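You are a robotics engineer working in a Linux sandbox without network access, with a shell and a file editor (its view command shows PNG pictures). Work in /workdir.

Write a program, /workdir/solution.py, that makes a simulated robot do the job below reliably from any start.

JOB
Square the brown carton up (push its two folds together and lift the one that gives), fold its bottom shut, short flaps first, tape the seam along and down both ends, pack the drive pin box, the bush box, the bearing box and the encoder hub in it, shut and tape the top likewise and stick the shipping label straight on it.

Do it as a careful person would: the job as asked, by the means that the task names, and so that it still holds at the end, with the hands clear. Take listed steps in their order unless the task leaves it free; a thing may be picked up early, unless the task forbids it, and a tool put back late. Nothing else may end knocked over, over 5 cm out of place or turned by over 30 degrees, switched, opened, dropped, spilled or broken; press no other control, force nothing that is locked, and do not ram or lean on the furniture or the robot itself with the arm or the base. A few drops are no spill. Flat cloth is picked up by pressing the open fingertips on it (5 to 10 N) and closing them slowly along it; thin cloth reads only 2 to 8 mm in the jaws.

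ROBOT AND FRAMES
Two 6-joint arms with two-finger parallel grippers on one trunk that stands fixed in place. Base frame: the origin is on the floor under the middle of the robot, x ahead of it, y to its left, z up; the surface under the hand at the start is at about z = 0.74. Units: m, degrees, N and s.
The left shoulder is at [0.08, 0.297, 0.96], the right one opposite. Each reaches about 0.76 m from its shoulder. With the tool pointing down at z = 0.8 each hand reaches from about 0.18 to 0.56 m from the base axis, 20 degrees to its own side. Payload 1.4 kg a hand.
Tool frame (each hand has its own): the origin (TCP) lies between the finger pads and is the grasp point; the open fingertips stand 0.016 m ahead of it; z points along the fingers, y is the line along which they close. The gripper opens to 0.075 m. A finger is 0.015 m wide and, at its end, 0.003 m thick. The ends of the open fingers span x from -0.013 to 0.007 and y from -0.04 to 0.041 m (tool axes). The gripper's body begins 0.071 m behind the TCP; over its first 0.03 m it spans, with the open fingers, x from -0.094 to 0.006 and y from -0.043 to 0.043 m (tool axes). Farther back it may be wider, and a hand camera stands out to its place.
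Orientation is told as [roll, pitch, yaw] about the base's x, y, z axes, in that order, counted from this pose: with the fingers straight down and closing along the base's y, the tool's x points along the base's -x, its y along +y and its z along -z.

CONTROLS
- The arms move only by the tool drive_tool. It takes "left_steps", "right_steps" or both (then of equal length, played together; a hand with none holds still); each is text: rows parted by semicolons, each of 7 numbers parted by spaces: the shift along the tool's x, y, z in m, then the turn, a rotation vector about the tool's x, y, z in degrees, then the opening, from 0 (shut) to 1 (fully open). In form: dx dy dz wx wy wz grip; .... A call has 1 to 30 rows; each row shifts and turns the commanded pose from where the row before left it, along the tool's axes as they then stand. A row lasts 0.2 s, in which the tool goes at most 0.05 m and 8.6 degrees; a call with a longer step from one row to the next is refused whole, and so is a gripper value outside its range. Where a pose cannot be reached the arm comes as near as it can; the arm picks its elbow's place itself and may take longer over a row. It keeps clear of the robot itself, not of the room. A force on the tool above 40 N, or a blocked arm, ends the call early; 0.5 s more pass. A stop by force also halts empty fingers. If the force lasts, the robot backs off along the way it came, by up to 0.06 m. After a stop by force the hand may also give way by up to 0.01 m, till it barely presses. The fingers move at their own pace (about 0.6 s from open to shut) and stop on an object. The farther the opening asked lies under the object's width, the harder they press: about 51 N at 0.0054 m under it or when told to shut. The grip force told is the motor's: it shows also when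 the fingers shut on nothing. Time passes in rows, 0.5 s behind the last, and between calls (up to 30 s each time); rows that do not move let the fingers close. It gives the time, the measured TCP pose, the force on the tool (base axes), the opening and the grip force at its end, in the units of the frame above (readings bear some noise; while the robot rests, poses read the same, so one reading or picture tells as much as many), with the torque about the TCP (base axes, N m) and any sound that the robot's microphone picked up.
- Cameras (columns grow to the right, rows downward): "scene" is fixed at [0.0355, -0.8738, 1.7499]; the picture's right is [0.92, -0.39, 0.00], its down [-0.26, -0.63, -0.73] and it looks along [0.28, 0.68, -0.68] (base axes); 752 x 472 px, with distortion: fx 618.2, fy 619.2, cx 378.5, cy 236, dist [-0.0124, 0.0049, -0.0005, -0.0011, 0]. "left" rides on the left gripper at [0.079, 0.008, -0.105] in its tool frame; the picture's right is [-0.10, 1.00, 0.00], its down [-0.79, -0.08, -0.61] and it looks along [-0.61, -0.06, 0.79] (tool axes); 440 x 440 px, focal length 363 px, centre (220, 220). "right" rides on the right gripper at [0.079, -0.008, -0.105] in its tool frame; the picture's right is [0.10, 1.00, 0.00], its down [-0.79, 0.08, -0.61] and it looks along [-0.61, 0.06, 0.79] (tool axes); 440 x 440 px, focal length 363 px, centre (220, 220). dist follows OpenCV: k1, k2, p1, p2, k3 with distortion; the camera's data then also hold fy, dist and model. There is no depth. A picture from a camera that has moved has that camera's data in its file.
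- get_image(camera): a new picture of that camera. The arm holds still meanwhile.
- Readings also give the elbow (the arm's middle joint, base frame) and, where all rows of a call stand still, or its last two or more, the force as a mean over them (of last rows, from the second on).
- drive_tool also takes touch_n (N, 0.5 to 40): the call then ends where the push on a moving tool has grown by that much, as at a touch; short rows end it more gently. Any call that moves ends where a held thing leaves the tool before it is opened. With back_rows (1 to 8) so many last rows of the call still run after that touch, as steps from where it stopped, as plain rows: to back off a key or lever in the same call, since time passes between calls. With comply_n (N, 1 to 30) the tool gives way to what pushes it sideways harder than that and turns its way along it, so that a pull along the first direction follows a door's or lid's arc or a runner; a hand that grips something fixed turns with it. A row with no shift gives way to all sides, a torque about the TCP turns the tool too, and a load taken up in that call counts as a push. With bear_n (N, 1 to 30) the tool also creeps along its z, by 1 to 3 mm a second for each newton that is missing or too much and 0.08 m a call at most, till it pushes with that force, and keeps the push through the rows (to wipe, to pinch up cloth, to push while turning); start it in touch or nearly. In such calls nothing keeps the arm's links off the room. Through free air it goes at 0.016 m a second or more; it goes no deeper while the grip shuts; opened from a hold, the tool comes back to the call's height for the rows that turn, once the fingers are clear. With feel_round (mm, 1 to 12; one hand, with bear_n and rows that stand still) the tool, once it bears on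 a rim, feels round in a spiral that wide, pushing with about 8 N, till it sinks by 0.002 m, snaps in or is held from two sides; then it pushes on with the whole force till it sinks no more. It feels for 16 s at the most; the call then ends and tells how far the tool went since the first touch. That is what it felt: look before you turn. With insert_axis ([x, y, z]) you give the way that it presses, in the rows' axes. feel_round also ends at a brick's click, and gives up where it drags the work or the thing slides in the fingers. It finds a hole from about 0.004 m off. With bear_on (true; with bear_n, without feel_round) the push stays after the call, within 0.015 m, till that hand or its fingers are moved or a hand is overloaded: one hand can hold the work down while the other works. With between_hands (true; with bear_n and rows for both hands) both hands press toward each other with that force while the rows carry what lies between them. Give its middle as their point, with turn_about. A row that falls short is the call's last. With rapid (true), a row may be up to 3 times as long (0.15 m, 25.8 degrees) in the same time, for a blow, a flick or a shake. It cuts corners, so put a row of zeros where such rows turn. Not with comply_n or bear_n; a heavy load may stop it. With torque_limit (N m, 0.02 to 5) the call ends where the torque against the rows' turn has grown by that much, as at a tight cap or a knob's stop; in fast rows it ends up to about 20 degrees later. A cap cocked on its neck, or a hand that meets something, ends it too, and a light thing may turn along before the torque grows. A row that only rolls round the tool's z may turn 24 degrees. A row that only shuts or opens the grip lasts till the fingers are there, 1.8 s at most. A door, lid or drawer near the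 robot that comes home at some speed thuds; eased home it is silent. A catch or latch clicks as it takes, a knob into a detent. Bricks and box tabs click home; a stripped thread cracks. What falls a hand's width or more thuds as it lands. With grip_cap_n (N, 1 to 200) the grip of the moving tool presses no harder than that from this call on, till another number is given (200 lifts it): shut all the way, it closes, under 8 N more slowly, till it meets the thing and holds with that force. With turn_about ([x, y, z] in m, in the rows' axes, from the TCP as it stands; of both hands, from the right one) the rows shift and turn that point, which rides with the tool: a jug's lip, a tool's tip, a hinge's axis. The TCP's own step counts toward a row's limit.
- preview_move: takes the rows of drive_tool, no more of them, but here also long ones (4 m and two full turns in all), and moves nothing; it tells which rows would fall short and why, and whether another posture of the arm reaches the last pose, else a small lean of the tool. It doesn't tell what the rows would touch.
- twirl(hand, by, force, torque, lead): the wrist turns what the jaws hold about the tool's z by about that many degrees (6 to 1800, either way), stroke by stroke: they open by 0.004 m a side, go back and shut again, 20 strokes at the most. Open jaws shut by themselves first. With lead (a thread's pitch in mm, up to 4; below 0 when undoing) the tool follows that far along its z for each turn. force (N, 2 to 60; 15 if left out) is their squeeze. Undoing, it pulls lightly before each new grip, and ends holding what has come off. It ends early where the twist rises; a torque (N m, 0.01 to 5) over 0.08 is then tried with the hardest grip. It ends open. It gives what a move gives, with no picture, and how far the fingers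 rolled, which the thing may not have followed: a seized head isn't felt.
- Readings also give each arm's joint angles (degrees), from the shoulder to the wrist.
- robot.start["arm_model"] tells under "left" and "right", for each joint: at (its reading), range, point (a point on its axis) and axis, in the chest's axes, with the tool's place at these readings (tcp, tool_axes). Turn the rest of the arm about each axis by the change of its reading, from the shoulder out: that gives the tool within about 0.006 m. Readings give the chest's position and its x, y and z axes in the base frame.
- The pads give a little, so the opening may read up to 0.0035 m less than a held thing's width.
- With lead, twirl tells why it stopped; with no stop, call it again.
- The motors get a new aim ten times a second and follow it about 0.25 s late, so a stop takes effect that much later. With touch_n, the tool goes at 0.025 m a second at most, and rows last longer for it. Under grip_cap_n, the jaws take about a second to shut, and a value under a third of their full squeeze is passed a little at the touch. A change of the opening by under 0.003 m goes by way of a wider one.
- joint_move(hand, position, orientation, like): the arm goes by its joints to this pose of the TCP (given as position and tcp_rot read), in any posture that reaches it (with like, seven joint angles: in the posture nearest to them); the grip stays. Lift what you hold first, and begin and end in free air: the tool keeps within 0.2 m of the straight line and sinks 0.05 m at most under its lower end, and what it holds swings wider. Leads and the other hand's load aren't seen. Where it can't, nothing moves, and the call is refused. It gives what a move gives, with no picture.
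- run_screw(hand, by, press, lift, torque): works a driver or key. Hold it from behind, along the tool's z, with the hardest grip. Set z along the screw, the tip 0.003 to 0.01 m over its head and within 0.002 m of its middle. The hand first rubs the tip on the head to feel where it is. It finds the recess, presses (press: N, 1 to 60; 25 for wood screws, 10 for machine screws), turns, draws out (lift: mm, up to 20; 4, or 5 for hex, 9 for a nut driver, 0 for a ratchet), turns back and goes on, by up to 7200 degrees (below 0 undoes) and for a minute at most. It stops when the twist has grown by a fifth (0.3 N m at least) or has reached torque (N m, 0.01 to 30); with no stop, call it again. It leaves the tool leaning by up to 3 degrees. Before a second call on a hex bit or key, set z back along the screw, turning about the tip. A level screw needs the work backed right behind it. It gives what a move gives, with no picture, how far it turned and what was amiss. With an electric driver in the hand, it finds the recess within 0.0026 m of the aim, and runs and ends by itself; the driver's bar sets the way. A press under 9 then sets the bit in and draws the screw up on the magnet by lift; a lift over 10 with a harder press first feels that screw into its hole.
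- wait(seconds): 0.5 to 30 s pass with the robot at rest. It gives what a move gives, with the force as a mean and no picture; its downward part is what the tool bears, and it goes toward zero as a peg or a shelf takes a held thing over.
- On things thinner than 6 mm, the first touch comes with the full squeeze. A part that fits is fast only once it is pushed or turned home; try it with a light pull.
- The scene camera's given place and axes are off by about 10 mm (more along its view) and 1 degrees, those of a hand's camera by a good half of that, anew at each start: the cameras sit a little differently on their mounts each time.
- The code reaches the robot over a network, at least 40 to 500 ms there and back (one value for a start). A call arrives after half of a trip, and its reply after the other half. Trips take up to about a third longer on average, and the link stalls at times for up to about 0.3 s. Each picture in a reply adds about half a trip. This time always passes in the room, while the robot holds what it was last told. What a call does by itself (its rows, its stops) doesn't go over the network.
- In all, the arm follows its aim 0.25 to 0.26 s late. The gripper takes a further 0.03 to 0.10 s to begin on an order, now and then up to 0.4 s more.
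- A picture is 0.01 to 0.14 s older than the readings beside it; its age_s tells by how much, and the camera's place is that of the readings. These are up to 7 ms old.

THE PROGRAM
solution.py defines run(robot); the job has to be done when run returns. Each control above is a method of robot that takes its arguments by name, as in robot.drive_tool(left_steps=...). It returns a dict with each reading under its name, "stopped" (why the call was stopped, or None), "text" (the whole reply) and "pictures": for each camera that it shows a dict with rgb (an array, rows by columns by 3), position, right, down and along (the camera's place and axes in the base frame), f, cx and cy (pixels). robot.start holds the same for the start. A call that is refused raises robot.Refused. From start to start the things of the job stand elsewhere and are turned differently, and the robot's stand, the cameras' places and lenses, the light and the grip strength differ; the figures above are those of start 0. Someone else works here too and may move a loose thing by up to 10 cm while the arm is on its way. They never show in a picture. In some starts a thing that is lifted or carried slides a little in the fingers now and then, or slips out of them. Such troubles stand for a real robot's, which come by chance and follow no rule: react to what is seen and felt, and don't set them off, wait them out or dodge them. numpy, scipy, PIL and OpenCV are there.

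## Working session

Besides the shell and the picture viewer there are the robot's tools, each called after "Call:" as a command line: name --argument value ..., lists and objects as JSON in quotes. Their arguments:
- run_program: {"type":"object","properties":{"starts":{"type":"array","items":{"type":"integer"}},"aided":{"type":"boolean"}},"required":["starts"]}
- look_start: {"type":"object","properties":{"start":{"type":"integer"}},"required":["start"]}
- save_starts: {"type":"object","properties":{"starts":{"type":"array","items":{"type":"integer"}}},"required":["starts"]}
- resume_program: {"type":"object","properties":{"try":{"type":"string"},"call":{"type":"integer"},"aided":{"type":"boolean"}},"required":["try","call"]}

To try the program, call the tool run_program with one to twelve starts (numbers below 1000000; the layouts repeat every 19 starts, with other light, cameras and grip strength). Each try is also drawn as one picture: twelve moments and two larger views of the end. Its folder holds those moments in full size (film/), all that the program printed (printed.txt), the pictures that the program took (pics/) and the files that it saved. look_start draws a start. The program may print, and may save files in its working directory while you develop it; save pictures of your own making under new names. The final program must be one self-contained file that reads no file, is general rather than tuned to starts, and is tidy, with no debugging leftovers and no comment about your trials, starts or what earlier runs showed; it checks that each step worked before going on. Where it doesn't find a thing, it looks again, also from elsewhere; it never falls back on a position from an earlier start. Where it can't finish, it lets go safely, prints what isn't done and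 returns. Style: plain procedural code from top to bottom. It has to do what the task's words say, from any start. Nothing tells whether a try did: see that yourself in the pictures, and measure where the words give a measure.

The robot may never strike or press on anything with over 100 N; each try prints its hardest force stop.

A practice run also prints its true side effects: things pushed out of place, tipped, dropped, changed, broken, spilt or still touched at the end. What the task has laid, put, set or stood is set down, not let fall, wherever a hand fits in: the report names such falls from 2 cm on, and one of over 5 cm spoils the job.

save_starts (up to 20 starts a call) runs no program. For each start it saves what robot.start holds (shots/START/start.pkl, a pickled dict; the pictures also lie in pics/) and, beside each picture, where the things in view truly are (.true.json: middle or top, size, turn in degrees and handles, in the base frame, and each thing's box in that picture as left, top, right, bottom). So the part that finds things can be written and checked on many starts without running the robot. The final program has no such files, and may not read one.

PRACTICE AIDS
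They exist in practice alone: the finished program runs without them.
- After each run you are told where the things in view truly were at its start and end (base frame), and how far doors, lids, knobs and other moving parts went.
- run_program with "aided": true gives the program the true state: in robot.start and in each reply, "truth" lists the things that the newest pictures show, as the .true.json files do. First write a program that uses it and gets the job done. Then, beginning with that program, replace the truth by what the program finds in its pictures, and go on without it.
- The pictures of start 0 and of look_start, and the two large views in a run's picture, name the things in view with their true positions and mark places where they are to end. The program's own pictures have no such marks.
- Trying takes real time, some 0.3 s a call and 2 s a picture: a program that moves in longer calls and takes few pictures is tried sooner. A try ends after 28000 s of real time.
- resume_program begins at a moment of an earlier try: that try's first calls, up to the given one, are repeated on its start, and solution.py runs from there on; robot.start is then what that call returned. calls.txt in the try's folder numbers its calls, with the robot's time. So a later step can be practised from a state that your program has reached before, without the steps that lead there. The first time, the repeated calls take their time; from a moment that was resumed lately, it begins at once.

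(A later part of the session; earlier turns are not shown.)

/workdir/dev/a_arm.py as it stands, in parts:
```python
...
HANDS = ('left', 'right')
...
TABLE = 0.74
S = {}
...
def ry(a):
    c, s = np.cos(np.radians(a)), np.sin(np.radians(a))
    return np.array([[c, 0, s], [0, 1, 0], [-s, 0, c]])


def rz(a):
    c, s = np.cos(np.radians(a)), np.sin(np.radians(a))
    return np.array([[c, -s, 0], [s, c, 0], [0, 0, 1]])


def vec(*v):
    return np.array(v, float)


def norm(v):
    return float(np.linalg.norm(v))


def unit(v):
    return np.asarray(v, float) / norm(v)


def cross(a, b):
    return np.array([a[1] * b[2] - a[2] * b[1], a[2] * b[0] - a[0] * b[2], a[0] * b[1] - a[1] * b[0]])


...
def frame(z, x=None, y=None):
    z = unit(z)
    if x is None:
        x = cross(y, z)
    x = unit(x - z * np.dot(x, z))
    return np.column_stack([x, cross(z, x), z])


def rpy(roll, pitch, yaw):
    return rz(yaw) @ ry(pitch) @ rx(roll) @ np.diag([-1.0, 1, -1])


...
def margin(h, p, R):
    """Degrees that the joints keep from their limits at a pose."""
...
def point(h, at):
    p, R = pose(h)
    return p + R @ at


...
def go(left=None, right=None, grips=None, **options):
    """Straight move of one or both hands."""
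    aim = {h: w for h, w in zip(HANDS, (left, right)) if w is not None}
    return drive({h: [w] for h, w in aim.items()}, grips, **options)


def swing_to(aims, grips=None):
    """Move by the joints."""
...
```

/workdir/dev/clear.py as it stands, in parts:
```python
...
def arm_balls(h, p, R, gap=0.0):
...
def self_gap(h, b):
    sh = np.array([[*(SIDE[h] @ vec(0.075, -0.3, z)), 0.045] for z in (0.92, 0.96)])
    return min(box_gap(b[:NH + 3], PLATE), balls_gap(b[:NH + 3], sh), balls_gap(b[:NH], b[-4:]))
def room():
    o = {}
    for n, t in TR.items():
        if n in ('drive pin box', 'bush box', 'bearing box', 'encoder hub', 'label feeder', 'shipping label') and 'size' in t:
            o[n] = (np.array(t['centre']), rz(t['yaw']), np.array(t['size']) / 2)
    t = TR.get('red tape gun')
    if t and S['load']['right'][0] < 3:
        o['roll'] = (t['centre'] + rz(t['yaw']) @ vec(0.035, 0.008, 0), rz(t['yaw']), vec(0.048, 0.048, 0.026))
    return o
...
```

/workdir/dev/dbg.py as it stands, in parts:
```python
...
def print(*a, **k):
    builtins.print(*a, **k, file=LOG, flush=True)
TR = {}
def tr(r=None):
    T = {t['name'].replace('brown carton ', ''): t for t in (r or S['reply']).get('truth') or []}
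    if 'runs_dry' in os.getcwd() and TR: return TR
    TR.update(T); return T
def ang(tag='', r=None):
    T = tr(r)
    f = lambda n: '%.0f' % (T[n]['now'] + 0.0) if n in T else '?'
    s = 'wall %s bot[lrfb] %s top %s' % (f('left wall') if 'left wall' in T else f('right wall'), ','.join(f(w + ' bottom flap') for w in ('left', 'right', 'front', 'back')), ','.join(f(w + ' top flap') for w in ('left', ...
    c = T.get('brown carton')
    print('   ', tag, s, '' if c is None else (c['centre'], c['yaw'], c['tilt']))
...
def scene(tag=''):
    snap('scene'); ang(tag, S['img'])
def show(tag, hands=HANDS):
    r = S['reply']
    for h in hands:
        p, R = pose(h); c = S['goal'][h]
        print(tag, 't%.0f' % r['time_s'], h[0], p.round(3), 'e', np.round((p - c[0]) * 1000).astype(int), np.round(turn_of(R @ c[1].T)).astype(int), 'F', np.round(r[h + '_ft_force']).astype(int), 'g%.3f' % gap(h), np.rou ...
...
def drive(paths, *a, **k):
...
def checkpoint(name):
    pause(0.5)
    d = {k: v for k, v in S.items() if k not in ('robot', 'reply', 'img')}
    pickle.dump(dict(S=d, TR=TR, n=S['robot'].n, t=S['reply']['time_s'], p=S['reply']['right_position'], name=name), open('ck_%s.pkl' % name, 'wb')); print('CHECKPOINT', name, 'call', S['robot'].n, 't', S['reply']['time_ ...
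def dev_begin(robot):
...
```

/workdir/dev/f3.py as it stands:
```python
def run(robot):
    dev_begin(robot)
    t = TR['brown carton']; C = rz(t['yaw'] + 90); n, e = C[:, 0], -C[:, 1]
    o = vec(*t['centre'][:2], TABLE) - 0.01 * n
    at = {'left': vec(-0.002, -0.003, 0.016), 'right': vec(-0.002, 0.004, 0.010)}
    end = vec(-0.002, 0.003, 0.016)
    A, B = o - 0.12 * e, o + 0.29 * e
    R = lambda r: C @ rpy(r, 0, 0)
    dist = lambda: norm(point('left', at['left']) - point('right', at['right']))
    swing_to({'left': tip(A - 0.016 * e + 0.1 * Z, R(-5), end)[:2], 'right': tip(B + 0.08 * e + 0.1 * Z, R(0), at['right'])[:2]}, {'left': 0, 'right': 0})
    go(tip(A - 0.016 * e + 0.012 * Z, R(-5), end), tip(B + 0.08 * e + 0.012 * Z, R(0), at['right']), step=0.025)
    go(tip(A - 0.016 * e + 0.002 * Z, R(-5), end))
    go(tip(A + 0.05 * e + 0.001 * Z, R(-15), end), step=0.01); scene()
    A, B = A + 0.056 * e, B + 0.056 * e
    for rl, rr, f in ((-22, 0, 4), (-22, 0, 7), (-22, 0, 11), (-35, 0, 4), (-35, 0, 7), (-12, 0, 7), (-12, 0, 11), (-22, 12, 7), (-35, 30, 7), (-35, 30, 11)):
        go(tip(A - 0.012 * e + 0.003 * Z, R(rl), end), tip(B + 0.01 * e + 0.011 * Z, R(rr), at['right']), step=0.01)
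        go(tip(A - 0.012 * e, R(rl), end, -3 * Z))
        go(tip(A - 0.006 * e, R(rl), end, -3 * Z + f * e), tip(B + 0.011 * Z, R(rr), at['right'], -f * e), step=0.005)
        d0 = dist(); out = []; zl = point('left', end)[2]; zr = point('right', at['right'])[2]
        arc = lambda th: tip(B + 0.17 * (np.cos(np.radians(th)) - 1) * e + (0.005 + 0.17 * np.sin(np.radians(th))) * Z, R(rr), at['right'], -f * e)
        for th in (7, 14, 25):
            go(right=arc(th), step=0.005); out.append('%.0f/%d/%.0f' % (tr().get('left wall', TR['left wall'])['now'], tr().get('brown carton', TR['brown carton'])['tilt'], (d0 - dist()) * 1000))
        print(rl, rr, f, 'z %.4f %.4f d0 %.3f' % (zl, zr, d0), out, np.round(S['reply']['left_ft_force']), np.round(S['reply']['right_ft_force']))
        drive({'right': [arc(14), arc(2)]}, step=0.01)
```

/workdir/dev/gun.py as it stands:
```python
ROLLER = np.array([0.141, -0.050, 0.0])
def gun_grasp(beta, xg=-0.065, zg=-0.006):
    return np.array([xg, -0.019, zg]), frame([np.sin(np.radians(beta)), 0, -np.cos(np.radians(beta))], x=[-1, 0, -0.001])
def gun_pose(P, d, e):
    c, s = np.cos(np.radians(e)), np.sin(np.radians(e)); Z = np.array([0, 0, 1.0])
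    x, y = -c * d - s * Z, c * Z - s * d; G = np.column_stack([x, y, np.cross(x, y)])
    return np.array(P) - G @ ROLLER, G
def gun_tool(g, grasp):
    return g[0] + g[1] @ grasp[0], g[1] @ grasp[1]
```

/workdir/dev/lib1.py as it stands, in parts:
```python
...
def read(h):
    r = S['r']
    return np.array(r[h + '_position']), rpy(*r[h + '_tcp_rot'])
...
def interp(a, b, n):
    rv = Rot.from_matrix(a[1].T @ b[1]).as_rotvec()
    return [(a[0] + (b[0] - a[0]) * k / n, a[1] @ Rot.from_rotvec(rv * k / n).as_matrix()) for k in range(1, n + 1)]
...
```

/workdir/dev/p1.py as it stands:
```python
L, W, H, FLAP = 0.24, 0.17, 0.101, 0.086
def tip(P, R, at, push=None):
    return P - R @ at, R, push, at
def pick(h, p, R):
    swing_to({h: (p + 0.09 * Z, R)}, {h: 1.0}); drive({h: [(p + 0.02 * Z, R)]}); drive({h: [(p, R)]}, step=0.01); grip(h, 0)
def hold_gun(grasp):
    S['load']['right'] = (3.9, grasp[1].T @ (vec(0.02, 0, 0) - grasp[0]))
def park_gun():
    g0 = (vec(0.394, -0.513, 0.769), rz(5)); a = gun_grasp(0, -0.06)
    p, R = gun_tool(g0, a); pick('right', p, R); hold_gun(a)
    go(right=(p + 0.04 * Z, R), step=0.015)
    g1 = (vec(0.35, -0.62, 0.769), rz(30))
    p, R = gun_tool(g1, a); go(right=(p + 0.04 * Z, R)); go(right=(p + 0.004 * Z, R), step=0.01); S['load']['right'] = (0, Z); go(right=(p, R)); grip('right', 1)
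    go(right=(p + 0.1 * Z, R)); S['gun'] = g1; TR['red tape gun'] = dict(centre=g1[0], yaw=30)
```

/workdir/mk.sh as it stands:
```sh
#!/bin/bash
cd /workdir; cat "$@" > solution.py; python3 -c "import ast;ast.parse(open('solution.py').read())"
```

Call:
resume_program --try "022_start16" --call 12 --aided true

```text
start 16: the program ran to its end; ended at 148 s after 75 calls; force stops 0; side effects: none; picture: runs/023_start16/film.png
truly, at the start (base frame, m): brown carton middle [0.375, -0.115, 0.742], turned -90.0 degrees; drive pin box middle [0.316, 0.285, 0.755], turned 128.0 degrees; brown carton inside top [0.33, -0.115, 0.828], turned -90.0 degrees; bush box middle [0.241, 0.154, 0.755], turned -159.0 degrees; bearing box middle [0.274, 0.041, 0.75], turned -92.0 degrees; encoder hub middle [0.36, 0.08, 0.753], turned -90.0 degrees; shipping label middle [0.49, 0.13, 0.815], turned -90.0 degrees; brown carton front bottom flap middle [0.281, -0.115, 0.742], turned to 0.0 degrees (shut 90.0, open 0.0); brown carton left bottom flap middle [0.285, -0.08, 0.749], turned to 0.0 degrees (shut 90.0, open 0.0); brown carton left wall middle [0.375, -0.08, 0.749], turned to 2.0 degrees (shut 90.0, open 0.0); brown carton back bottom flap middle [0.281, -0.285, 0.752], turned to 0.0 degrees (shut 90.0, open 0.0); brown carton back wall middle [0.375, -0.285, 0.752], turned to 178.0 degrees (shut 90.0, open 0.0); brown carton left top flap middle [0.465, -0.08, 0.749], turned to 0.0 degrees (shut 90.0, open 0.0); brown carton front top flap middle [0.469, -0.115, 0.742], turned to 0.0 degrees (shut 90.0, open 0.0); label feeder middle [0.516, 0.13, 0.777], turned -90.0 degrees; brown carton right bottom flap middle [0.285, -0.32, 0.745],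 turned to -0.0 degrees (shut 90.0, open 0.0)
truly, at the end (base frame, m): brown carton middle [0.393, -0.184, 0.742], turned -89.0 degrees; drive pin box middle [0.316, 0.285, 0.755], turned 128.0 degrees; brown carton inside top [0.348, -0.185, 0.829], turned -89.0 degrees; bush box middle [0.241, 0.154, 0.755], turned -159.0 degrees; bearing box middle [0.274, 0.041, 0.75], turned -92.0 degrees; encoder hub middle [0.36, 0.08, 0.753], turned -90.0 degrees; shipping label middle [0.49, 0.13, 0.815], turned -90.0 degrees; brown carton right wall middle [0.396, -0.389, 0.745], turned to 2.0 degrees (shut 90.0, open 0.0); brown carton right bottom flap middle [0.307, -0.391, 0.745], turned to 0.1 degrees (shut 90.0, open 0.0); brown carton back wall middle [0.396, -0.354, 0.752], turned to 178.0 degrees (shut 90.0, open 0.0); brown carton left wall middle [0.392, -0.149, 0.749], turned to 2.0 degrees (shut 90.0, open 0.0); brown carton back bottom flap middle [0.302, -0.355, 0.751], turned to 0.3 degrees (shut 90.0, open 0.0); brown carton left bottom flap middle [0.302, -0.15, 0.749], turned to 0.1 degrees (shut 90.0, open 0.0); brown carton left top flap middle [0.482, -0.147, 0.749], turned to 0.1 degrees (shut 90.0, open 0.0); brown carton front bottom flap middle [0.299, -0.186, 0.742], turned to -0.0 degrees (shut 90.0, open 0.0); brown carton back top flap middle [0.49, -0.352, 0.752], turned to -0.0 degrees (shut 90.0, open 0.0)
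truly, parts that move: brown carton front bottom flap turns from 90 (shut) to 0 (open) degrees: 0 at the start, 0 to 0.1 on the way, -0 at the end; brown carton left bottom flap turns from 90 (shut) to 0 (open) degrees: 0 at the start, 0 to 0.1 on the way, 0.1 at the end; brown carton left wall turns from 90 (shut) to 0 (open) degrees: 2 at the start, 2 to 3.3 on the way, 2 at the end; brown carton back bottom flap turns from 90 (shut) to 0 (open) degrees: 0 at the start, 0 to 0.3 on the way, 0.3 at the end; brown carton back wall turns from 90 (shut) to 0 (open) degrees: 178 at the start, 176.7 to 178 on the way, 178 at the end; brown carton left top flap turns from 90 (shut) to 0 (open) degrees: 0 at the start, 0 to 0.1 on the way, 0.1 at the end; brown carton front top flap turns from 90 (shut) to 0 (open) degrees: 0 at the start, 0 to 0.1 on the way, 0.1 at the end; brown carton right bottom flap turns from 90 (shut) to 0 (open) degrees: -0 at the start, -0 to 0.1 on the way, 0.1 at the end
```

```bash
cd /workdir; ./L 150
```

```text
RESUME ../022_start16/ck_parked.pkl 0.04 16.2
     wall 2 bot[lrfb] 0,0,0,0 top 0,?,0,? ([0.376, -0.162, 0.742], -89.0, 0)
-22 0 4 z 0.7398 0.7505 d0 0.404 ['2/2/-0', '2/5/-0', '2/9/-0'] [-1.  5.  2.] [-0. -6. -1.]
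-22 0 7 z 0.7404 0.7511 d0 0.405 ['2/1/-0', '2/4/-0', '2/9/-0'] [-0.  7.  3.] [-0. -9. -1.]
-22 0 11 z 0.7424 0.7518 d0 0.404 ['2/2/-1', '2/4/-0', '2/9/-0'] [ 3. 13.  4.] [ -1. -14.   1.]
-35 0 4 z 0.7395 0.7505 d0 0.404 ['2/2/-0', '2/5/-0', '2/9/-0'] [-0.  2.  2.] [ 1. -6. -0.]
-35 0 7 z 0.7415 0.7522 d0 0.404 ['2/2/-1', '2/4/-0', '2/9/-1'] [0. 8. 3.] [  0. -10.  -1.]
-12 0 7 z 0.7411 0.7509 d0 0.405 ['2/2/-0', '2/5/-0', '2/9/-0'] [1. 7. 3.] [  0. -10.   0.]
-12 0 11 z 0.7421 0.7521 d0 0.405 ['2/2/-1', '2/4/-0', '2/9/-0'] [-1. 15.  3.] [ -1. -16.   1.]
-22 12 7 z 0.7411 0.7530 d0 0.405 ['2/2/-1', '2/4/-1', '2/9/-1'] [-0.  9.  3.] [  1. -10.  -1.]
-35 30 7 z 0.7408 0.7548 d0 0.407 ['2/1/-0', '2/4/-1', '2/8/-0'] [-2.  9.  4.] [  0. -11.  -0.]
-35 30 11 z 0.7418 0.7575 d0 0.405 ['2/1/-1', '2/4/-1', '2/0/58'] [-1.  2.  1.] [ 2. -2. -1.]
```

```bash
cd /workdir; cut -c1-190 runs/009_start16/log.txt | head -34; echo; cut -c1-190 runs/010_start16/log.txt | sed -n 4,36p; sed -n '/def run/,$p' dev/e4.py | head -24
```

```text
b t4 l [0.364 0.022 0.768] e [-1  4  3] [1 0 0] F [0 0 1] g0.000 [35 44 95 31 78 34]
b t4 r [ 0.36  -0.422  0.768] e [-5  0  3] [0 1 0] F [0 0 0] g0.000 [-28  45  96  50  69 -29]
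left hand would fall short: row 2 (row 2: joint 4 at its end (1 is at the shoulder); short by 0.3 m and 0.0 degrees; no clear posture reaches the last pose from here)
c t5 l [0.365 0.02  0.758] e [0 3 6] [0 0 0] F [ 0  3 11] g0.000 [35 46 95 29 78 35]
c t5 r [ 0.362 -0.417  0.757] e [-3  3  6] [1 1 0] F [0 2 6] g0.000 [-28  46  96  49  68 -29]
     wall 2 bot[lrfb] 0,0,0,0 top 0,?,?,0 ([0.376, -0.109, 0.743], -90.0, 0)
d t7 l [0.365 0.018 0.758] e [ 0 13  4] [ 2  0 -1] F [ 0  9 12] g0.000 [36 46 93 32 80 35]
d t7 r [ 0.363 -0.409  0.754] e [-2 -2  0] [0 0 1] F [ 2 -6  4] g0.000 [-27  46  99  46  69 -28]
     wall 2 bot[lrfb] 0,0,0,0 top 0,?,0,? ([0.376, -0.104, 0.746], -90.0, 2)
th5 t8 l [0.365 0.018 0.758] e [ 0 11  4] [2 0 0] F [ 3  4 14] g0.000 [36 46 94 31 80 35]
th5 t8 r [ 0.369 -0.409  0.765] e [ 4 -8 -5] [-1 -1  1] F [ 2 -4 -2] g0.000 [-26  43  99  46  69 -28]
     wall 2 bot[lrfb] 0,0,0,0 top 0,?,?,? ([0.377, -0.104, 0.749], -89.0, 1)
th10 t10 l [0.365 0.018 0.758] e [ 0 11  4] [2 0 0] F [ 4  4 14] g0.000 [36 46 94 31 80 35]
th10 t10 r [ 0.369 -0.408  0.779] e [ 4 -9 -5] [-2 -1  1] F [ 1 -4 -1] g0.000 [-26  41  99  48  69 -28]
     wall 2 bot[lrfb] 0,0,0,0 top 0,?,?,? ([0.377, -0.104, 0.753], -89.0, 2)
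     wall 2 bot[lrfb] 0,0,0,0 top 0,?,?,0 ([0.377, -0.104, 0.753], -89.0, 2)
th15 t11 l [0.365 0.018 0.758] e [ 0 11  4] [2 0 0] F [ 3  4 13] g0.000 [36 46 94 31 80 35]
th15 t11 r [ 0.37  -0.407  0.791] e [  5 -11  -6] [-3 -2  1] F [ 2 -5 -1] g0.000 [-25  39  99  49  70 -27]
     wall 2 bot[lrfb] 0,0,0,0 top 0,?,?,0 ([0.378, -0.104, 0.756], -89.0, 3)
th20 t12 l [0.365 0.018 0.758] e [ 0 11  4] [2 0 0] F [ 3  5 12] g0.000 [36 46 94 31 80 35]
th20 t12 r [ 0.37  -0.405  0.803] e [  5 -14  -7] [-3 -2  2] F [ 2 -6 -2] g0.000 [-25  37  99  51  70 -27]
     wall 2 bot[lrfb] 0,0,0,0 top 0,?,?,0 ([0.378, -0.104, 0.759], -89.0, 5)
th30 t13 l [0.365 0.018 0.758] e [ 0 11  4] [2 0 0] F [ 3  5 13] g0.000 [36 46 94 31 80 35]
th30 t13 r [ 0.373 -0.401  0.822] e [  8 -22 -10] [-6 -2  2] F [ 0 -9  0] g0.000 [-23  34  99  52  72 -26]
     wall 2 bot[lrfb] 0,0,0,0 top 0,?,?,0 ([0.378, -0.104, 0.765], -89.0, 7)
     wall 2 bot[lrfb] 0,0,0,0 top 0,?,0,? ([0.378, -0.104, 0.765], -89.0, 8)
th45 t15 l [0.365 0.018 0.758] e [ 0 11  4] [2 0 0] F [ 3  6 12] g0.000 [36 46 94 31 80 35]
th45 t15 r [ 0.371 -0.378  0.848] e [  6 -26 -10] [-7 -2  2] F [  2 -10   2] g0.000 [-19  28 101  54  73 -21]
     wall 34 bot[lrfb] 0,0,1,0 top 0,?,0,0 ([0.378, -0.105, 0.746], -89.0, 2)
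th60 t17 l [0.365 0.022 0.76 ] e [ 0 14 -4] [4 0 0] F [4 3 2] g0.000 [35 45 97 28 78 35]
th60 t17 r [ 0.371 -0.351  0.873] e [  6 -35  -8] [-10  -2   3] F [  0 -15  11] g0.000 [-14  23 102  56  75 -17]
     wall 45 bot[lrfb] 0,0,1,0 top 0,?,0,0 ([0.377, -0.102, 0.746], -89.0, 2)
     wall 45 bot[lrfb] 0,0,1,0 top 0,?,?,0 ([0.377, -0.102, 0.746], -89.0, 2)
th75 t19 l [0.365 0.026 0.759] e [ 0 17 -4] [ 5 -1 -2] F [ 0  3 10] g0.000 [ 34  43 100  23  75  32]

d t7 r [ 0.371 -0.411  0.753] e [ -1 -12  -4] [-3  0  2] F [ 1 -8  2] g0.000 [-25  45  98  45  71 -27]
     wall 2 bot[lrfb] 0,0,0,? top 0,0,?,? ([0.376, -0.108, 0.744], -90.0, 1)
d t8 l [0.366 0.012 0.759] e [-1 29  1] [ 7  0 -1] F [ 1 13 13] g0.000 [38 49 88 37 84 36]
d t8 r [ 0.378 -0.41   0.768] e [  6 -21  -9] [-5 -2  2] F [ 3 -9 -2] g0.000 [-24  42  99  44  72 -26]
     wall 2 bot[lrfb] 0,0,0,? top 0,0,?,? ([0.378, -0.108, 0.748], -89.0, 2)
th15 t10 l [0.366 0.012 0.757] e [-5 33  5] [ 9  1 -1] F [ 1 14 23] g0.000 [38 50 87 38 84 36]
th15 t10 r [ 0.367 -0.409  0.803] e [  4 -20 -10] [-6 -1  1] F [ 1 -6 -1] g0.000 [-25  38  98  52  71 -27]
    0.411 wall 2 bot[lrfb] 0,0,0,? top 0,0,?,? ([0.374, -0.108, 0.758], -91.0, 6)
th30 t12 l [0.365 0.012 0.754] e [-10  45   7] [11  2 -1] F [ 3 18 33] g0.000 [38 50 86 38 83 36]
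th30 t12 r [ 0.37  -0.401  0.845] e [  4 -20  -9] [-6 -1  2] F [ 0 -6 -1] g0.000 [-25  34  94  60  69 -27]
    0.412 wall 2 bot[lrfb] 0,0,0,? top 0,0,?,? ([0.375, -0.106, 0.77], -91.0, 12)
     wall 2 bot[lrfb] 0,0,0,? top 0,?,0,0 ([0.375, -0.106, 0.77], -91.0, 12)
th45 t13 l [0.367 0.011 0.757] e [-11  53  -3] [14  1  0] F [ 4 20 26] g0.000 [37 49 89 35 80 36]
th45 t13 r [ 0.37  -0.397  0.863] e [  4 -25 -12] [-7 -1  1] F [ 1 -8  1] g0.000 [-25  32  93  63  68 -27]
    0.409 wall 2 bot[lrfb] 0,0,0,? top 0,?,0,0 ([0.375, -0.105, 0.775], -91.0, 14)
th60 t15 l [0.367 0.007 0.763] e [-10  59 -32] [18  0  0] F [ 1 15 -6] g0.000 [36 46 94 29 77 36]
th60 t15 r [ 0.376 -0.393  0.879] e [  9 -37 -16] [-10  -3   3] F [  1 -17   3] g0.000 [-24  31  91  65  68 -28]
    0.404 wall 2 bot[lrfb] 0,0,0,0 top 0,?,0,0 ([0.376, -0.107, 0.781], -89.0, 17)
     wall 2 bot[lrfb] 0,0,0,0 top 0,?,0,0 ([0.376, -0.108, 0.781], -89.0, 17)
th75 t16 l [0.362 0.009 0.789] e [-13  69 -52] [22  1  1] F [ 2 19 -8] g0.000 [ 34  40 100  26  72  37]
th75 t16 r [ 0.377 -0.393  0.885] e [ 14 -55 -24] [-15  -5   4] F [  4 -24   5] g0.000 [-23  28  92  64  70 -28]
    0.4 wall 2 bot[lrfb] 0,0,0,0 top 0,?,0,0 ([0.372, -0.106, 0.8], -88.0, 14)
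th90 t18 l [0.36  0.002 0.815] e [-15  76 -57] [23  2  1] F [-1 30 -9] g0.000 [35 38 96 32 72 38]
th90 t18 r [ 0.383 -0.399  0.89 ] e [ 21 -76 -30] [-21  -7   7] F [  3 -30   5] g0.000 [-21  26  94  61  74 -28]
    0.396 wall 2 bot[lrfb] 0,0,0,0 top 0,?,0,0 ([0.373, -0.112, 0.82], -87.0, 11)
     wall 2 bot[lrfb] 0,0,0,0 top 0,?,0,0 ([0.372, -0.112, 0.82], -87.0, 11)
th105 t19 l [0.353 0.001 0.835] e [-23  93 -62] [27  4  1] F [-4 35 -8] g0.000 [37 38 91 42 75 39]
th105 t19 r [ 0.392 -0.397  0.894] e [ 30 -93 -33] [-26  -9   7] F [  4 -35   4] g0.000 [-18  23  95  58  78 -27]
    0.392 wall 2 bot[lrfb] 0,0,0,0 top 0,?,0,0 ([0.37, -0.112, 0.834], -85.0, 9)
  >> ['stops so far: 1', 'stopped in row 3 (right hand): the arm was blocked (hand on something outside); the commanded pose is now the measured one']
th120 t20 l [0.347 0.006 0.842] e [0 0 0] [0 0 0] F [ 1  2 -2] g0.000 [37 38 88 47 77 40]
th120 t20 r [ 0.4   -0.404  0.896] e [0 0 0] [0 0 0] F [-3 -2 -1] g0.000 [-18  22  95  55  81 -26]
    0.407 wall 11 bot[lrfb] 0,0,0,0 top 0,?,0,0 ([0.369, -0.115, 0.834], -83.0, 4)
def run(robot):
    init(robot); tr(); rng=np.random.default_rng(int(robot.start['left_position'][1]*1e4))
    out=[]
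    c0=np.array(TR['left wall']['centre'])
    go(left=([0.25,0.45,0.98],rpy(0,0,0)),right=([0.25,-0.45,0.98],rpy(0,0,0)))
    for h in ('right','left'):
        n=0
        while n<26:
            tgt=c0+([0,-0.12,0] if h=='right' else [0,0.2,0])+np.r_[rng.uniform(-.05,.05,2),0]
            p=np.array([rng.uniform(0.15,0.45),tgt[1]+rng.uniform(-.25,.25),rng.uniform(0.87,1.05)])
            R=rpy(rng.uniform(-55,55),rng.uniform(-50,20),0)@rz(rng.uniform(-110,110))
            if margin(h,p,R)<8: continue
            cp=p+R@[0.079,0,-0.105]; v=R@unit([-0.5,0,0.86])
            if np.dot(unit(tgt-cp),v)<np.cos(np.radians(12)): continue
            q=ik(h,p,R); q0=ik(h,*S['cmd'][h]); ok=True
            for t in np.linspace(0,1,8):
                b=arm_balls(h,*fk(h,q0+(q-q0)*t)[:2],0.075)
                if b is None or (b[:,2]-b[:,3]).min()<0.84 or (b[:,0]+b[:,3]).max()>c0[0]+0.19 or box_gap(b,PLATE)<0.03: ok=False
            if not ok: continue
            jgo(h,p,R); n+=1; S['r']=robot.wait(seconds=0.5)
            c=snap(h); c=dict(c); c.pop('rgb')
            out.append(dict(h=h,cam=c,truth=S['img']['truth'],r={k:v for k,v in S['r'].items() if k.startswith(h)},cmd=S['cmd'][h],q0=q0))
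        jgo(h,[0.25,0.45 if h=='left' else -0.45,0.98],rpy(0,0,0))
    pickle.dump(out,open('cal.pkl','wb'))
```

```bash
cd /workdir; python3 - <<'E'
s=open('dev/f3.py').read()
s=s[:s.index("    for rl, rr, f in")]+'''    st = lambda: '%.1f/%d/%.0f' % (tr().get('left wall', TR['left wall'])['now'], TR['brown carton']['tilt'], (TR['brown carton']['centre'][2] - 0.742) * 1000)
    for rl, rr, f, zr in ((-35, 0, 15, 0.005), (-35, 0, 22, 0.005), (-22, 0, 22, 0.005), (-12, 0, 22, 0.005), (-12, 12, 22, 0.005), (-25, 25, 16, 0.006), (-25, 25, 16, 0.008), (-25, 25, 16, 0.010), (-25, 25, 16, 0.012), (-15, 25, 16, 0.005)):
        c = TR['brown carton']['centre']; C = rz(TR['brown carton']['yaw'] + 90); n, e = C[:, 0], -C[:, 1]; o = vec(*c[:2], TABLE); A, B = o - 0.12 * e, o + 0.29 * e
        b = vec(-0.002, 0.003, 0.016)
        go(tip(A - 0.018 * e + 0.003 * Z, R(rl), end), tip(B + 0.012 * e + zr * Z, R(rr), b), step=0.01)
        go(tip(A - 0.012 * e, R(rl), end, -3 * Z), tip(B + 0.006 * e + zr * Z, R(rr), b))
        go(tip(A - 0.004 * e, R(rl), end, -3 * Z + f * e), tip(B - 0.002 * e + zr * Z, R(rr), b, -f * e), step=0.006)
        out = [st()]; zl = point('left', at['left'])[2]; z = point('right', b)[2]
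        for dz in (0.012, 0.024, 0.04):
            go(right=tip(B - 0.003 * e + (zr + dz) * Z, R(rr), b, -f * e), step=0.004); out.append(st())
        F = np.round(S['reply']['left_ft_force']), np.round(S['reply']['right_ft_force'])
        go(tip(A - 0.004 * e, R(rl), end, -3 * Z + 4 * e), tip(B - 0.003 * e + (zr + dz) * Z, R(rr), b, -4 * e), step=0.008); out.append(st())
        print(rl, rr, f, zr, 'z %.4f %.4f' % (zl, z), out, *F)
        go(right=tip(B + zr * Z, R(rr), b, -2 * e), step=0.01); go(tip(A - 0.018 * e + 0.003 * Z, R(rl), end), tip(B + 0.015 * e + 0.005 * Z, R(rr), b)); st()
'''
open('dev/f3.py','w').write(s)
E
./mk.sh dev/a_arm.py dev/dbg.py dev/clear.py dev/gun.py dev/p1.py dev/f3.py; ./D 16 runs/022_start16/ck_parked.pkl | head -3
```

```text
dry ok t=169
HIT call 6 {'left shipping label': -7, 'left label feeder': -19}
HIT call 7 {'left shipping label': -4, 'left label feeder': -19}
```

Call:
resume_program --try "022_start16" --call 12 --aided true

```text
start 16: the program ran to its end; ended at 178 s after 95 calls; force stops 0; side effects: none; picture: runs/024_start16/film.png
truly, at the start (base frame, m): brown carton middle [0.375, -0.115, 0.742], turned -90.0 degrees; drive pin box middle [0.316, 0.285, 0.755], turned 128.0 degrees; brown carton inside top [0.33, -0.115, 0.828], turned -90.0 degrees; bush box middle [0.241, 0.154, 0.755], turned -159.0 degrees; bearing box middle [0.274, 0.041, 0.75], turned -92.0 degrees; encoder hub middle [0.36, 0.08, 0.753], turned -90.0 degrees; shipping label middle [0.49, 0.13, 0.815], turned -90.0 degrees; brown carton front bottom flap middle [0.281, -0.115, 0.742], turned to 0.0 degrees (shut 90.0, open 0.0); brown carton left bottom flap middle [0.285, -0.08, 0.749], turned to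 0.0 degrees (shut 90.0, open 0.0); brown carton left wall middle [0.375, -0.08, 0.749], turned to 2.0 degrees (shut 90.0, open 0.0); brown carton back bottom flap middle [0.281, -0.285, 0.752], turned to 0.0 degrees (shut 90.0, open 0.0); brown carton back wall middle [0.375, -0.285, 0.752], turned to 178.0 degrees (shut 90.0, open 0.0); brown carton left top flap middle [0.465, -0.08, 0.749], turned to 0.0 degrees (shut 90.0, open 0.0); brown carton front top flap middle [0.469, -0.115, 0.742], turned to 0.0 degrees (shut 90.0, open 0.0); label feeder middle [0.516, 0.13, 0.777], turned -90.0 degrees; brown carton right bottom flap middle [0.285, -0.32, 0.745], turned to -0.0 degrees (shut 90.0, open 0.0)
truly, at the end (base frame, m): brown carton middle [0.397, -0.164, 0.742], turned -91.0 degrees; drive pin box middle [0.316, 0.285, 0.755], turned 128.0 degrees; brown carton inside top [0.353, -0.163, 0.828], turned -91.0 degrees; bush box middle [0.241, 0.154, 0.755], turned -159.0 degrees; bearing box middle [0.274, 0.041, 0.75], turned -92.0 degrees; encoder hub middle [0.36, 0.08, 0.753], turned -90.0 degrees; shipping label middle [0.49, 0.13, 0.815], turned -90.0 degrees; brown carton left wall middle [0.398, -0.128, 0.75], turned to 3.1 degrees (shut 90.0, open 0.0); brown carton right wall middle [0.393, -0.369, 0.746], turned to 3.1 degrees (shut 90.0, open 0.0); red tape gun middle [0.352, -0.62, 0.769], turned 30.0 degrees; brown carton left bottom flap middle [0.308, -0.127, 0.75], turned to 0.0 degrees (shut 90.0, open 0.0); brown carton left top flap middle [0.488, -0.13, 0.75], turned to 0.1 degrees (shut 90.0, open 0.0); brown carton right bottom flap middle [0.304, -0.367, 0.746], turned to 0.0 degrees (shut 90.0, open 0.0); brown carton back wall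 middle [0.394, -0.333, 0.755], turned to 176.9 degrees (shut 90.0, open 0.0); brown carton front bottom flap middle [0.303, -0.162, 0.742], turned to 0.1 degrees (shut 90.0, open 0.0); brown carton back bottom flap middle [0.3, -0.332, 0.755], turned to 0.0 degrees (shut 90.0, open 0.0)
truly, parts that move: brown carton front bottom flap turns from 90 (shut) to 0 (open) degrees: 0 at the start, 0 to 0.1 on the way, 0.1 at the end; brown carton left bottom flap turns from 90 (shut) to 0 (open) degrees: 0 at the start, 0 to 0 on the way, 0 at the end; brown carton left wall turns from 90 (shut) to 0 (open) degrees: 2 at the start, 2 to 17.3 on the way, 3.1 at the end; brown carton back bottom flap turns from 90 (shut) to 0 (open) degrees: 0 at the start, 0 to 0 on the way, 0 at the end; brown carton back wall turns from 90 (shut) to 0 (open) degrees: 178 at the start, 162.7 to 178 on the way, 176.9 at the end; brown carton left top flap turns from 90 (shut) to 0 (open) degrees: 0 at the start, 0 to 0.1 on the way, 0.1 at the end; brown carton front top flap turns from 90 (shut) to 0 (open) degrees: 0 at the start, 0 to 0 on the way, 0 at the end; brown carton right bottom flap turns from 90 (shut) to 0 (open) degrees: -0 at the start, -0 to 0.1 on the way, 0 at the end
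```

```bash
cd /workdir; ./L 190
```

```text
RESUME ../022_start16/ck_parked.pkl 0.04 16.2
     wall 2 bot[lrfb] 0,0,0,0 top 0,?,0,? ([0.376, -0.159, 0.742], -89.0, 0)
-35 0 15 0.005 z 0.7442 0.7446 ['2.0/0/0', '2.0/1/2', '2.0/3/6', '2.0/5/11', '2.0/6/11'] [-2. 17.  3.] [  0. -14.  -0.]
-35 0 22 0.005 z 0.7439 0.7462 ['2.0/0/0', '5.0/0/0', '9.3/0/0', '14.9/0/0', '10.2/2/4'] [-3. 23.  1.] [  1. -22.   2.]
-22 0 22 0.005 z 0.7438 0.7456 ['2.0/0/0', '5.0/0/0', '9.3/0/0', '15.2/0/0', '12.6/1/2'] [-3. 25.  2.] [  0. -22.   2.]
-12 0 22 0.005 z 0.7431 0.7446 ['2.0/0/0', '5.4/0/0', '9.8/0/0', '15.5/0/0', '14.4/1/1'] [-2. 27.  3.] [ -1. -22.   2.]
-12 12 22 0.005 z 0.7441 0.7451 ['2.0/0/0', '5.7/0/0', '9.8/0/0', '16.1/0/0', '14.7/0/0'] [ 3. 23.  6.] [  2. -23.   3.]
-25 25 16 0.006 z 0.7440 0.7481 ['2.0/0/0', '5.3/0/0', '9.8/0/0', '15.7/0/0', '14.0/1/2'] [-1. 18.  4.] [  1. -16.   1.]
-25 25 16 0.008 z 0.7448 0.7485 ['2.1/0/0', '6.0/0/0', '10.5/0/0', '16.9/0/0', '14.3/1/2'] [-2. 17.  1.] [  0. -16.   2.]
-25 25 16 0.01 z 0.7445 0.7518 ['3.3/0/0', '6.8/0/0', '11.4/0/0', '17.3/0/0', '15.4/1/2'] [-2. 18.  4.] [  1. -16.   1.]
-25 25 16 0.012 z 0.7725 0.7832 ['2.8/0/0', '2.8/0/0', '2.8/0/0', '2.8/0/0', '2.8/0/0'] [-1.  0.  0.] [ 0. -1. -0.]
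-15 25 16 0.005 z 0.7434 0.7457 ['2.8/0/0', '6.4/0/0', '10.9/0/0', '17.1/0/0', '15.5/1/1'] [ 4. 16.  5.] [ -0. -16.   2.]
```

```bash
cd /workdir
cat > dev/off.py <<'E'
import numpy as np, os, itertools
exec(open('/workdir/dev/a_arm.py').read()); TR={}
exec(open('/workdir/dev/clear.py').read()); exec(open('/workdir/dev/gun.py').read())
S['load']={h:(0,Z) for h in HANDS}
L, W, H, FLAP = 0.24, 0.17, 0.101, 0.086
np.set_printoptions(precision=3, suppress=True, linewidth=170)
E
cat > /tmp/s1.py <<'E'
exec(open('/workdir/dev/off.py').read())
def hp(h,c,yaw,phi,al,tau):
    C=rz(yaw); m=-C[:,1] if h=='left' else C[:,1]; Q=C@ry(phi)
    y=Q@vec(np.cos(np.radians(al)),0,np.sin(np.radians(al))); z=np.cos(np.radians(tau))*m+np.sin(np.radians(tau))*cross(y,m)
    R=frame(z,y=y); return c-0.124*m-R@vec(0,0,0.016),R
for c,yaw in (((.38,-.2),0),((.38,-.2),20),((.42,-.25),20),((.33,-.25),0)):
  print(c,yaw)
  for h in HANDS:
    # longest feasible run of hand angle (phi-al) with constant tau
    for tau in (-70,-55,-40,-25,0,25,40,55,70):
        s=''
        for a in range(-180,180,10):
            p,R=hp(h,vec(*c,0.91),yaw,a,0,tau); m=margin(h,p,R)
            s+='.' if m<4 else ('#' if self_gap(h,arm_balls(h,p,R,.075))>0.005 else 'x')
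        print('  ',h[0],'%4d'%tau,s)
E
OMP_NUM_THREADS=1 timeout 200 python3 /tmp/s1.py
```

```text
(0.38, -0.2) 0
   l  -70 ............................##......
   l  -55 ............................###.....
   l  -40 ............................###.....
   l  -25 ............................###.....
   l    0 ..............################......
   l   25 ...........###############..........
   l   40 ..........##############............
   l   55 ..........###########...............
   l   70 .........###########................
   r  -70 ..........##########................
   r  -55 ..........##########................
   r  -40 ..........#########.................
   r  -25 ............####....................
   r    0 ....................................
   r   25 ....................................
   r   40 ....................................
   r   55 ##................................##
   r   70 ##............................######
(0.38, -0.2) 20
   l  -70 ....................................
   l  -55 ............................#.......
   l  -40 .............................#......
   l  -25 ....................................
   l    0 ....................................
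   l   25 ...........#################........
   l   40 ..........##################........
   l   55 .........x#################.........
   l   70 .........x#############.............
   r  -70 ..........#########.................
   r  -55 ..........########..................
   r  -40 ............###.....................
   r  -25 ....................................
   r    0 ....................................
   r   25 ....................................
   r   40 ....................................
   r   55 ....................................
   r   70 ............................#.......
(0.42, -0.25) 20
   l  -70 ...........................#........
   l  -55 ...........................##.......
   l  -40 .........#..................##......
   l  -25 ........#...................##......
   l    0 .............###############........
   l   25 ..........###################.......
   l   40 .........###################........
   l   55 .........################...........
   l   70 .........#########..................
   r  -70 .........#########..................
   r  -55 ..........######....................
   r  -40 ....................................
   r  -25 ....................................
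   r    0 ....................................
   r   25 ....................................
   r   40 ....................................
   r   55 ....................................
   r   70 ....................................
(0.33, -0.25) 0
   l  -70 ............................#.......
   l  -55 ............................##......
   l  -40 ............................###.....
   l  -25 ........#....................##.....
   l    0 ..............###############.......
   l   25 ...........#################........
   l   40 ..........################..........
   l   55 ..........############..............
   l   70 .........x##########................
   r  -70 ..........##########................
   r  -55 ..........##########................
   r  -40 ...........#######..................
   r  -25 ....................................
   r    0 ....................................
   r   25 ....................................
   r   40 ....................................
   r   55 ....................................
   r   70 ##.................................#
```

```bash
cd /workdir; cat > /tmp/s1.py <<'E'
exec(open('/workdir/dev/off.py').read())
def hp(h,c,yaw,phi,rho):
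    C=rz(yaw); m=-C[:,1] if h=='left' else C[:,1]
    R=C@rpy(-rho if h=='left' else rho,phi,0); return c-0.124*m-R@vec(0,0,0.016),R
print(' '*22,''.join('|' if a%30==0 else ' ' for a in range(-150,90,5)),'-150..90')
for c,yaw in (((.38,-.2),0),((.38,-.2),20),((.46,-.27),10),((.30,-.27),0),((.35,-.13),10)):
  for h in HANDS:
    for rho in (15,30):
      for z in (.83,.91):
        s=''
        for a in range(-150,90,5):
            p,R=hp(h,vec(*c,z),yaw,a,rho); m=margin(h,p,R)
            if m<3: s+='.'; continue
            b=arm_balls(h,p,R,0); s+='x' if self_gap(h,b)<0.005 else 't' if (b[:,2]-b[:,3]).min()<.745 else '#'
        print('%.2f %.2f %2d'%(*c,yaw),h[0],'%2d %.2f'%(rho,z),s)
E
OMP_NUM_THREADS=1 timeout 200 python3 /tmp/s1.py
```

```text
                       |     |     |     |     |     |     |     |      -150..90
0.38 -0.20  0 l 15 0.83 .............t####################..............
0.38 -0.20  0 l 15 0.91 ............####################................
0.38 -0.20  0 l 30 0.83 ..............#######################...........
0.38 -0.20  0 l 30 0.91 ............#######################.............
0.38 -0.20  0 r 15 0.83 .................###################............
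0.38 -0.20  0 r 15 0.91 ...............###################..............
0.38 -0.20  0 r 30 0.83 ...............####################.............
0.38 -0.20  0 r 30 0.91 .............####################...............
0.38 -0.20 20 l 15 0.83 ............xxx##########################.......
0.38 -0.20 20 l 15 0.91 ............###########################.........
0.38 -0.20 20 l 30 0.83 .............xx###############################..
0.38 -0.20 20 l 30 0.91 ............##################################..
0.38 -0.20 20 r 15 0.83 ..............####################..............
0.38 -0.20 20 r 15 0.91 .............###################................
0.38 -0.20 20 r 30 0.83 .............t##################................
0.38 -0.20 20 r 30 0.91 ............##################..................
0.46 -0.27 10 l 15 0.83 ...........ttt##############....................
0.46 -0.27 10 l 15 0.91 ...........###############......................
0.46 -0.27 10 l 30 0.83 ............tt##################................
0.46 -0.27 10 l 30 0.91 ..........#####################.................
0.46 -0.27 10 r 15 0.83 ..............#################.................
0.46 -0.27 10 r 15 0.91 ............##################..................
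0.46 -0.27 10 r 30 0.83 .............t################..................
0.46 -0.27 10 r 30 0.91 ............################....................
0.30 -0.27  0 l 15 0.83 ............xxxx###xxx#############.............
0.30 -0.27  0 l 15 0.91 ............####xxx##############...............
0.30 -0.27  0 l 30 0.83 .............xxx########################........
0.30 -0.27  0 l 30 0.91 ............###########################.........
0.30 -0.27  0 r 15 0.83 ...............#######################..........
0.30 -0.27  0 r 15 0.91 .............######################.............
0.30 -0.27  0 r 30 0.83 ...............######################...........
0.30 -0.27  0 r 30 0.91 ..............###################...............
0.35 -0.13 10 l 15 0.83 .............xxx#######################.........
0.35 -0.13 10 l 15 0.91 ............#########################...........
0.35 -0.13 10 l 30 0.83 ...............############################.....
0.35 -0.13 10 l 30 0.91 .............############################.......
0.35 -0.13 10 r 15 0.83 ..................##################............
0.35 -0.13 10 r 15 0.91 ................##################..............
0.35 -0.13 10 r 30 0.83 ...............#####################............
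0.35 -0.13 10 r 30 0.91 ..............###################...............
```

```bash
cd /workdir; python3 - <<'E'
s=open('dev/clear.py').read()
s=s.replace("    o = {}\n    for n, t in TR","    o = dict(S.get('obst', {}))\n    for n, t in TR")
open('dev/clear.py','w').write(s)
E
cat > dev/p2.py <<'E'
OUT = {'left': 1, 'right': -1}
EDGE = {h: vec(-0.002, -0.003 * OUT[h], 0.016) for h in HANDS}
def both(f, **k):
    return drive({h: f(h) for h in HANDS}, **k)
def lean(C, h, roll, pitch=0):
    return C @ rpy(-OUT[h] * roll, pitch, 0)
def span():
    return norm(point('left', EDGE['left']) - point('right', EDGE['right']))
def square(c, yaw):
    C = rz(yaw); n, e = C[:, 0], -C[:, 1]
    o = vec(c[0], c[1], TABLE) - 0.01 * n
    A, B = o - 0.12 * e, o + 0.29 * e
    le = lambda P, r, F=None: tip(P, lean(C, 'left', r), EDGE['left'], F)
    ri = lambda P, r, F=None: tip(P, lean(C, 'right', r), EDGE['right'], F)
    swing_to({'left': le(A - 0.01 * e + 0.1 * Z, 5)[:2], 'right': ri(B + 0.055 * e + 0.1 * Z, 12)[:2]}, {'left': 0, 'right': 0})
    go(le(A - 0.01 * e + 0.012 * Z, 5), ri(B + 0.055 * e + 0.014 * Z, 12), step=0.025)
    drive({'left': [le(A - 0.01 * e + 0.001 * Z, 5), le(A + 0.035 * e + 0.001 * Z, 12)], 'right': [ri(B + 0.055 * e + 0.005 * Z, 12)] * 2}, step=0.01)
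    A, B = A + 0.035 * e, B + 0.035 * e
    go(le(A, 12, -4 * Z + 23 * e), ri(B + 0.005 * Z, 12, -23 * e), step=0.007); d0 = span()
    go(right=ri(B - 0.003 * e + 0.035 * Z, 12, -23 * e), step=0.005); ang('pop')
    def corners(th, al):
        a = 0.242 * (-e * np.cos(np.radians(al)) + Z * np.sin(np.radians(al))); b = 0.172 * (e * np.cos(np.radians(th - al)) + Z * np.sin(np.radians(th - al)))
        return a, b
    K = A + 0.24 * e + 0.004 * Z
    a, b = corners(14, 0); go(le(A, 12, -3 * Z + 7 * e), ri(K + b - 0.003 * Z, 14, -7 * e), step=0.012)
    a, b = corners(40, 0); go(le(A, 14, -2 * Z + 5 * e), ri(K + b - 0.004 * Z, 25, -5 * unit(b - a)), step=0.015); ang('%.3f %.3f' % (d0, span()))
    mid = A + 0.19 * e
    paths = {h: [] for h in HANDS}
    for th, al, r in [(55, 6, 22), (70, 15, 35), (90, 25, 45), (105, 32, 45), (120, 38, 45), (135, 43, 45), (140, 44, 45)]:
        a, b = corners(th, al); K = mid - (a + b) @ e / 2 * e + 0.004 * Z; d = unit(b - a)
        paths['left'].append(le(K + a - 0.003 * Z, r, 4 * d)); paths['right'].append(ri(K + b - 0.004 * Z, 35, -4 * d))
    drive(paths, step=0.015, hold=3); ang('%.3f' % span())
    paths = {h: [] for h in HANDS}
    for th, al in [(130, 35), (115, 22), (100, 10), (92, 0)]:
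        a, b = corners(th, al); K = mid - (a + b) @ e / 2 * e + 0.004 * Z; d = unit(b - a)
        paths['left'].append(le(K + a - 0.001 * Z, 40, 2 * d)); paths['right'].append(ri(K + b - 0.004 * Z, 35, -2 * d))
    drive(paths, step=0.02)
    go(le(K + a - 0.025 * e + 0.005 * Z, 35), ri(K + b + 0.05 * e - 0.01 * Z, 35), step=0.012)
    go(le(K + a - 0.04 * e + 0.1 * Z, 30), ri(K + b + 0.06 * e - 0.02 * Z, 30))
    return K - 0.112 * e + 0.085 * Z + 0.01 * n
def tip_over(c0, yaw0, c1, yaw1):
    def at(h, c, yaw, pitch, off=0.0, force=0):
        C = rz(yaw); out = OUT[h] * C[:, 1]
        return tip(c + (0.123 + off) * out, lean(C, h, 30, pitch + {'left': -62, 'right': -75}[h]), EDGE[h], -force * out)
    swing_to({h: at(h, c0 + 0.06 * Z, yaw0, 20, 0.045)[:2] for h in HANDS}, {h: 0 for h in HANDS})
    both(lambda h: [at(h, c0, yaw0, 0, 0.025)])
    both(lambda h: [at(h, c0, yaw0, 0, 0, 8)], step=0.01); ang('clamped %.3f' % span())
    high = lambda t: vec(*(c0 + (c1 - c0) * t)[:2], TABLE + 0.175)
    both(lambda h: [at(h, high(t), yaw0 + (yaw1 - yaw0) * t, 90 * t, 0, 8) for t in np.linspace(0, 1, 10)], step=0.02, swing=5); ang('turned %.3f' % span())
    both(lambda h: [at(h, c1 - 0.003 * Z, yaw1, 90, 0, 8)], step=0.01)
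    both(lambda h: [at(h, c1, yaw1, 90, 0.03)], step=0.012)
def short_flaps(c, yaw, top):
    C = rz(yaw)
    def at(h, a, r=0.06, off=0.0):
        out = OUT[h] * C[:, 1]; s, k = np.sin(np.radians(a)), np.cos(np.radians(a))
        P = vec(c[0], c[1], top - 0.004) - 0.035 * C[:, 0] + 0.12 * out + r * (k * Z - s * out) + (0.004 + off) * (k * out + s * Z)
        return tip(P, lean(C, h, np.interp(a, (0, 90), (25, 13)), np.interp(a, (0, 90), (-8, 5))), EDGE[h])
    both(lambda h: [at(h, 0, off=0.03)])
    for a0 in (0, 30, 60, 90, 115):
        both(lambda h: [at(h, a) for a in np.linspace(a0, min(a0 + 30, 145), 4)], step=0.012); ang('a%d' % (a0 + 30)); show('')
    both(lambda h: [at(h, a) for a in (120, 95, 70)], step=0.02); scene()
    both(lambda h: [at(h, 45, off=0.02), at(h, 0, 0.07, 0.04)])
E
cat > dev/f4.py <<'E'
def run(robot):
    ck = dev_begin(robot)
    t = TR['brown carton']; c = square(t['centre'], t['yaw'] + 90); scene(); checkpoint('square'); print(c, TR['brown carton'])
    c1 = vec(0.41, -0.22, TABLE + 0.137)
    tip_over(c, 0, c1, 8); scene(); print(TR['brown carton'], TR.get('inside')); checkpoint('tipped')
    C = rz(8); S['obst'] = {'long%d' % s: (c1 + s * 0.087 * C[:, 0], C, vec(0.002, 0.12, 0.137)) for s in (-1, 1)}
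    short_flaps(c1, 8, TABLE + 0.187); scene(); checkpoint('short')
E
./mk.sh dev/a_arm.py dev/dbg.py dev/clear.py dev/gun.py dev/p1.py dev/p2.py dev/f4.py; ./D 16 runs/022_start16/ck_parked.pkl
```

```text
MARGIN right [ 0.43  -0.352  0.927] [-15.383  63.048  34.805 109.905  68.569 -24.212]
MARGIN right [ 0.43  -0.352  0.886] [-15.411  62.076  46.003  99.689  68.582 -24.239]
MARGIN right [ 0.434 -0.382  0.889] [-18.676  69.286  31.446 108.119  70.131 -27.31 ]
MARGIN right [ 0.394 -0.387  0.996] [-23.166  31.274  66.393  91.296  65.314 -34.427]
MARGIN right [ 0.39  -0.358  0.996] [-19.309  26.866  72.915  87.403  64.772 -30.215]
MARGIN left [ 0.36  -0.133  0.986] None
Traceback (most recent call last):
  File "/workdir/solution.py", line 436, in both
    return drive({h: f(h) for h in HANDS}, **k)
  File "/workdir/solution.py", line 321, in drive
    ok = _drive(paths, *a, **k)
  File "/workdir/solution.py", line 232, in drive
    aim = {h: order(h, *w) for h, w in zip(paths, points)}
              ~~~~~^^^^^^^
  File "/workdir/solution.py", line 203, in order
    raise Failed('a pose is out of reach of the %s arm' % h)
<run_path>.Failed: a pose is out of reach of the left arm
```

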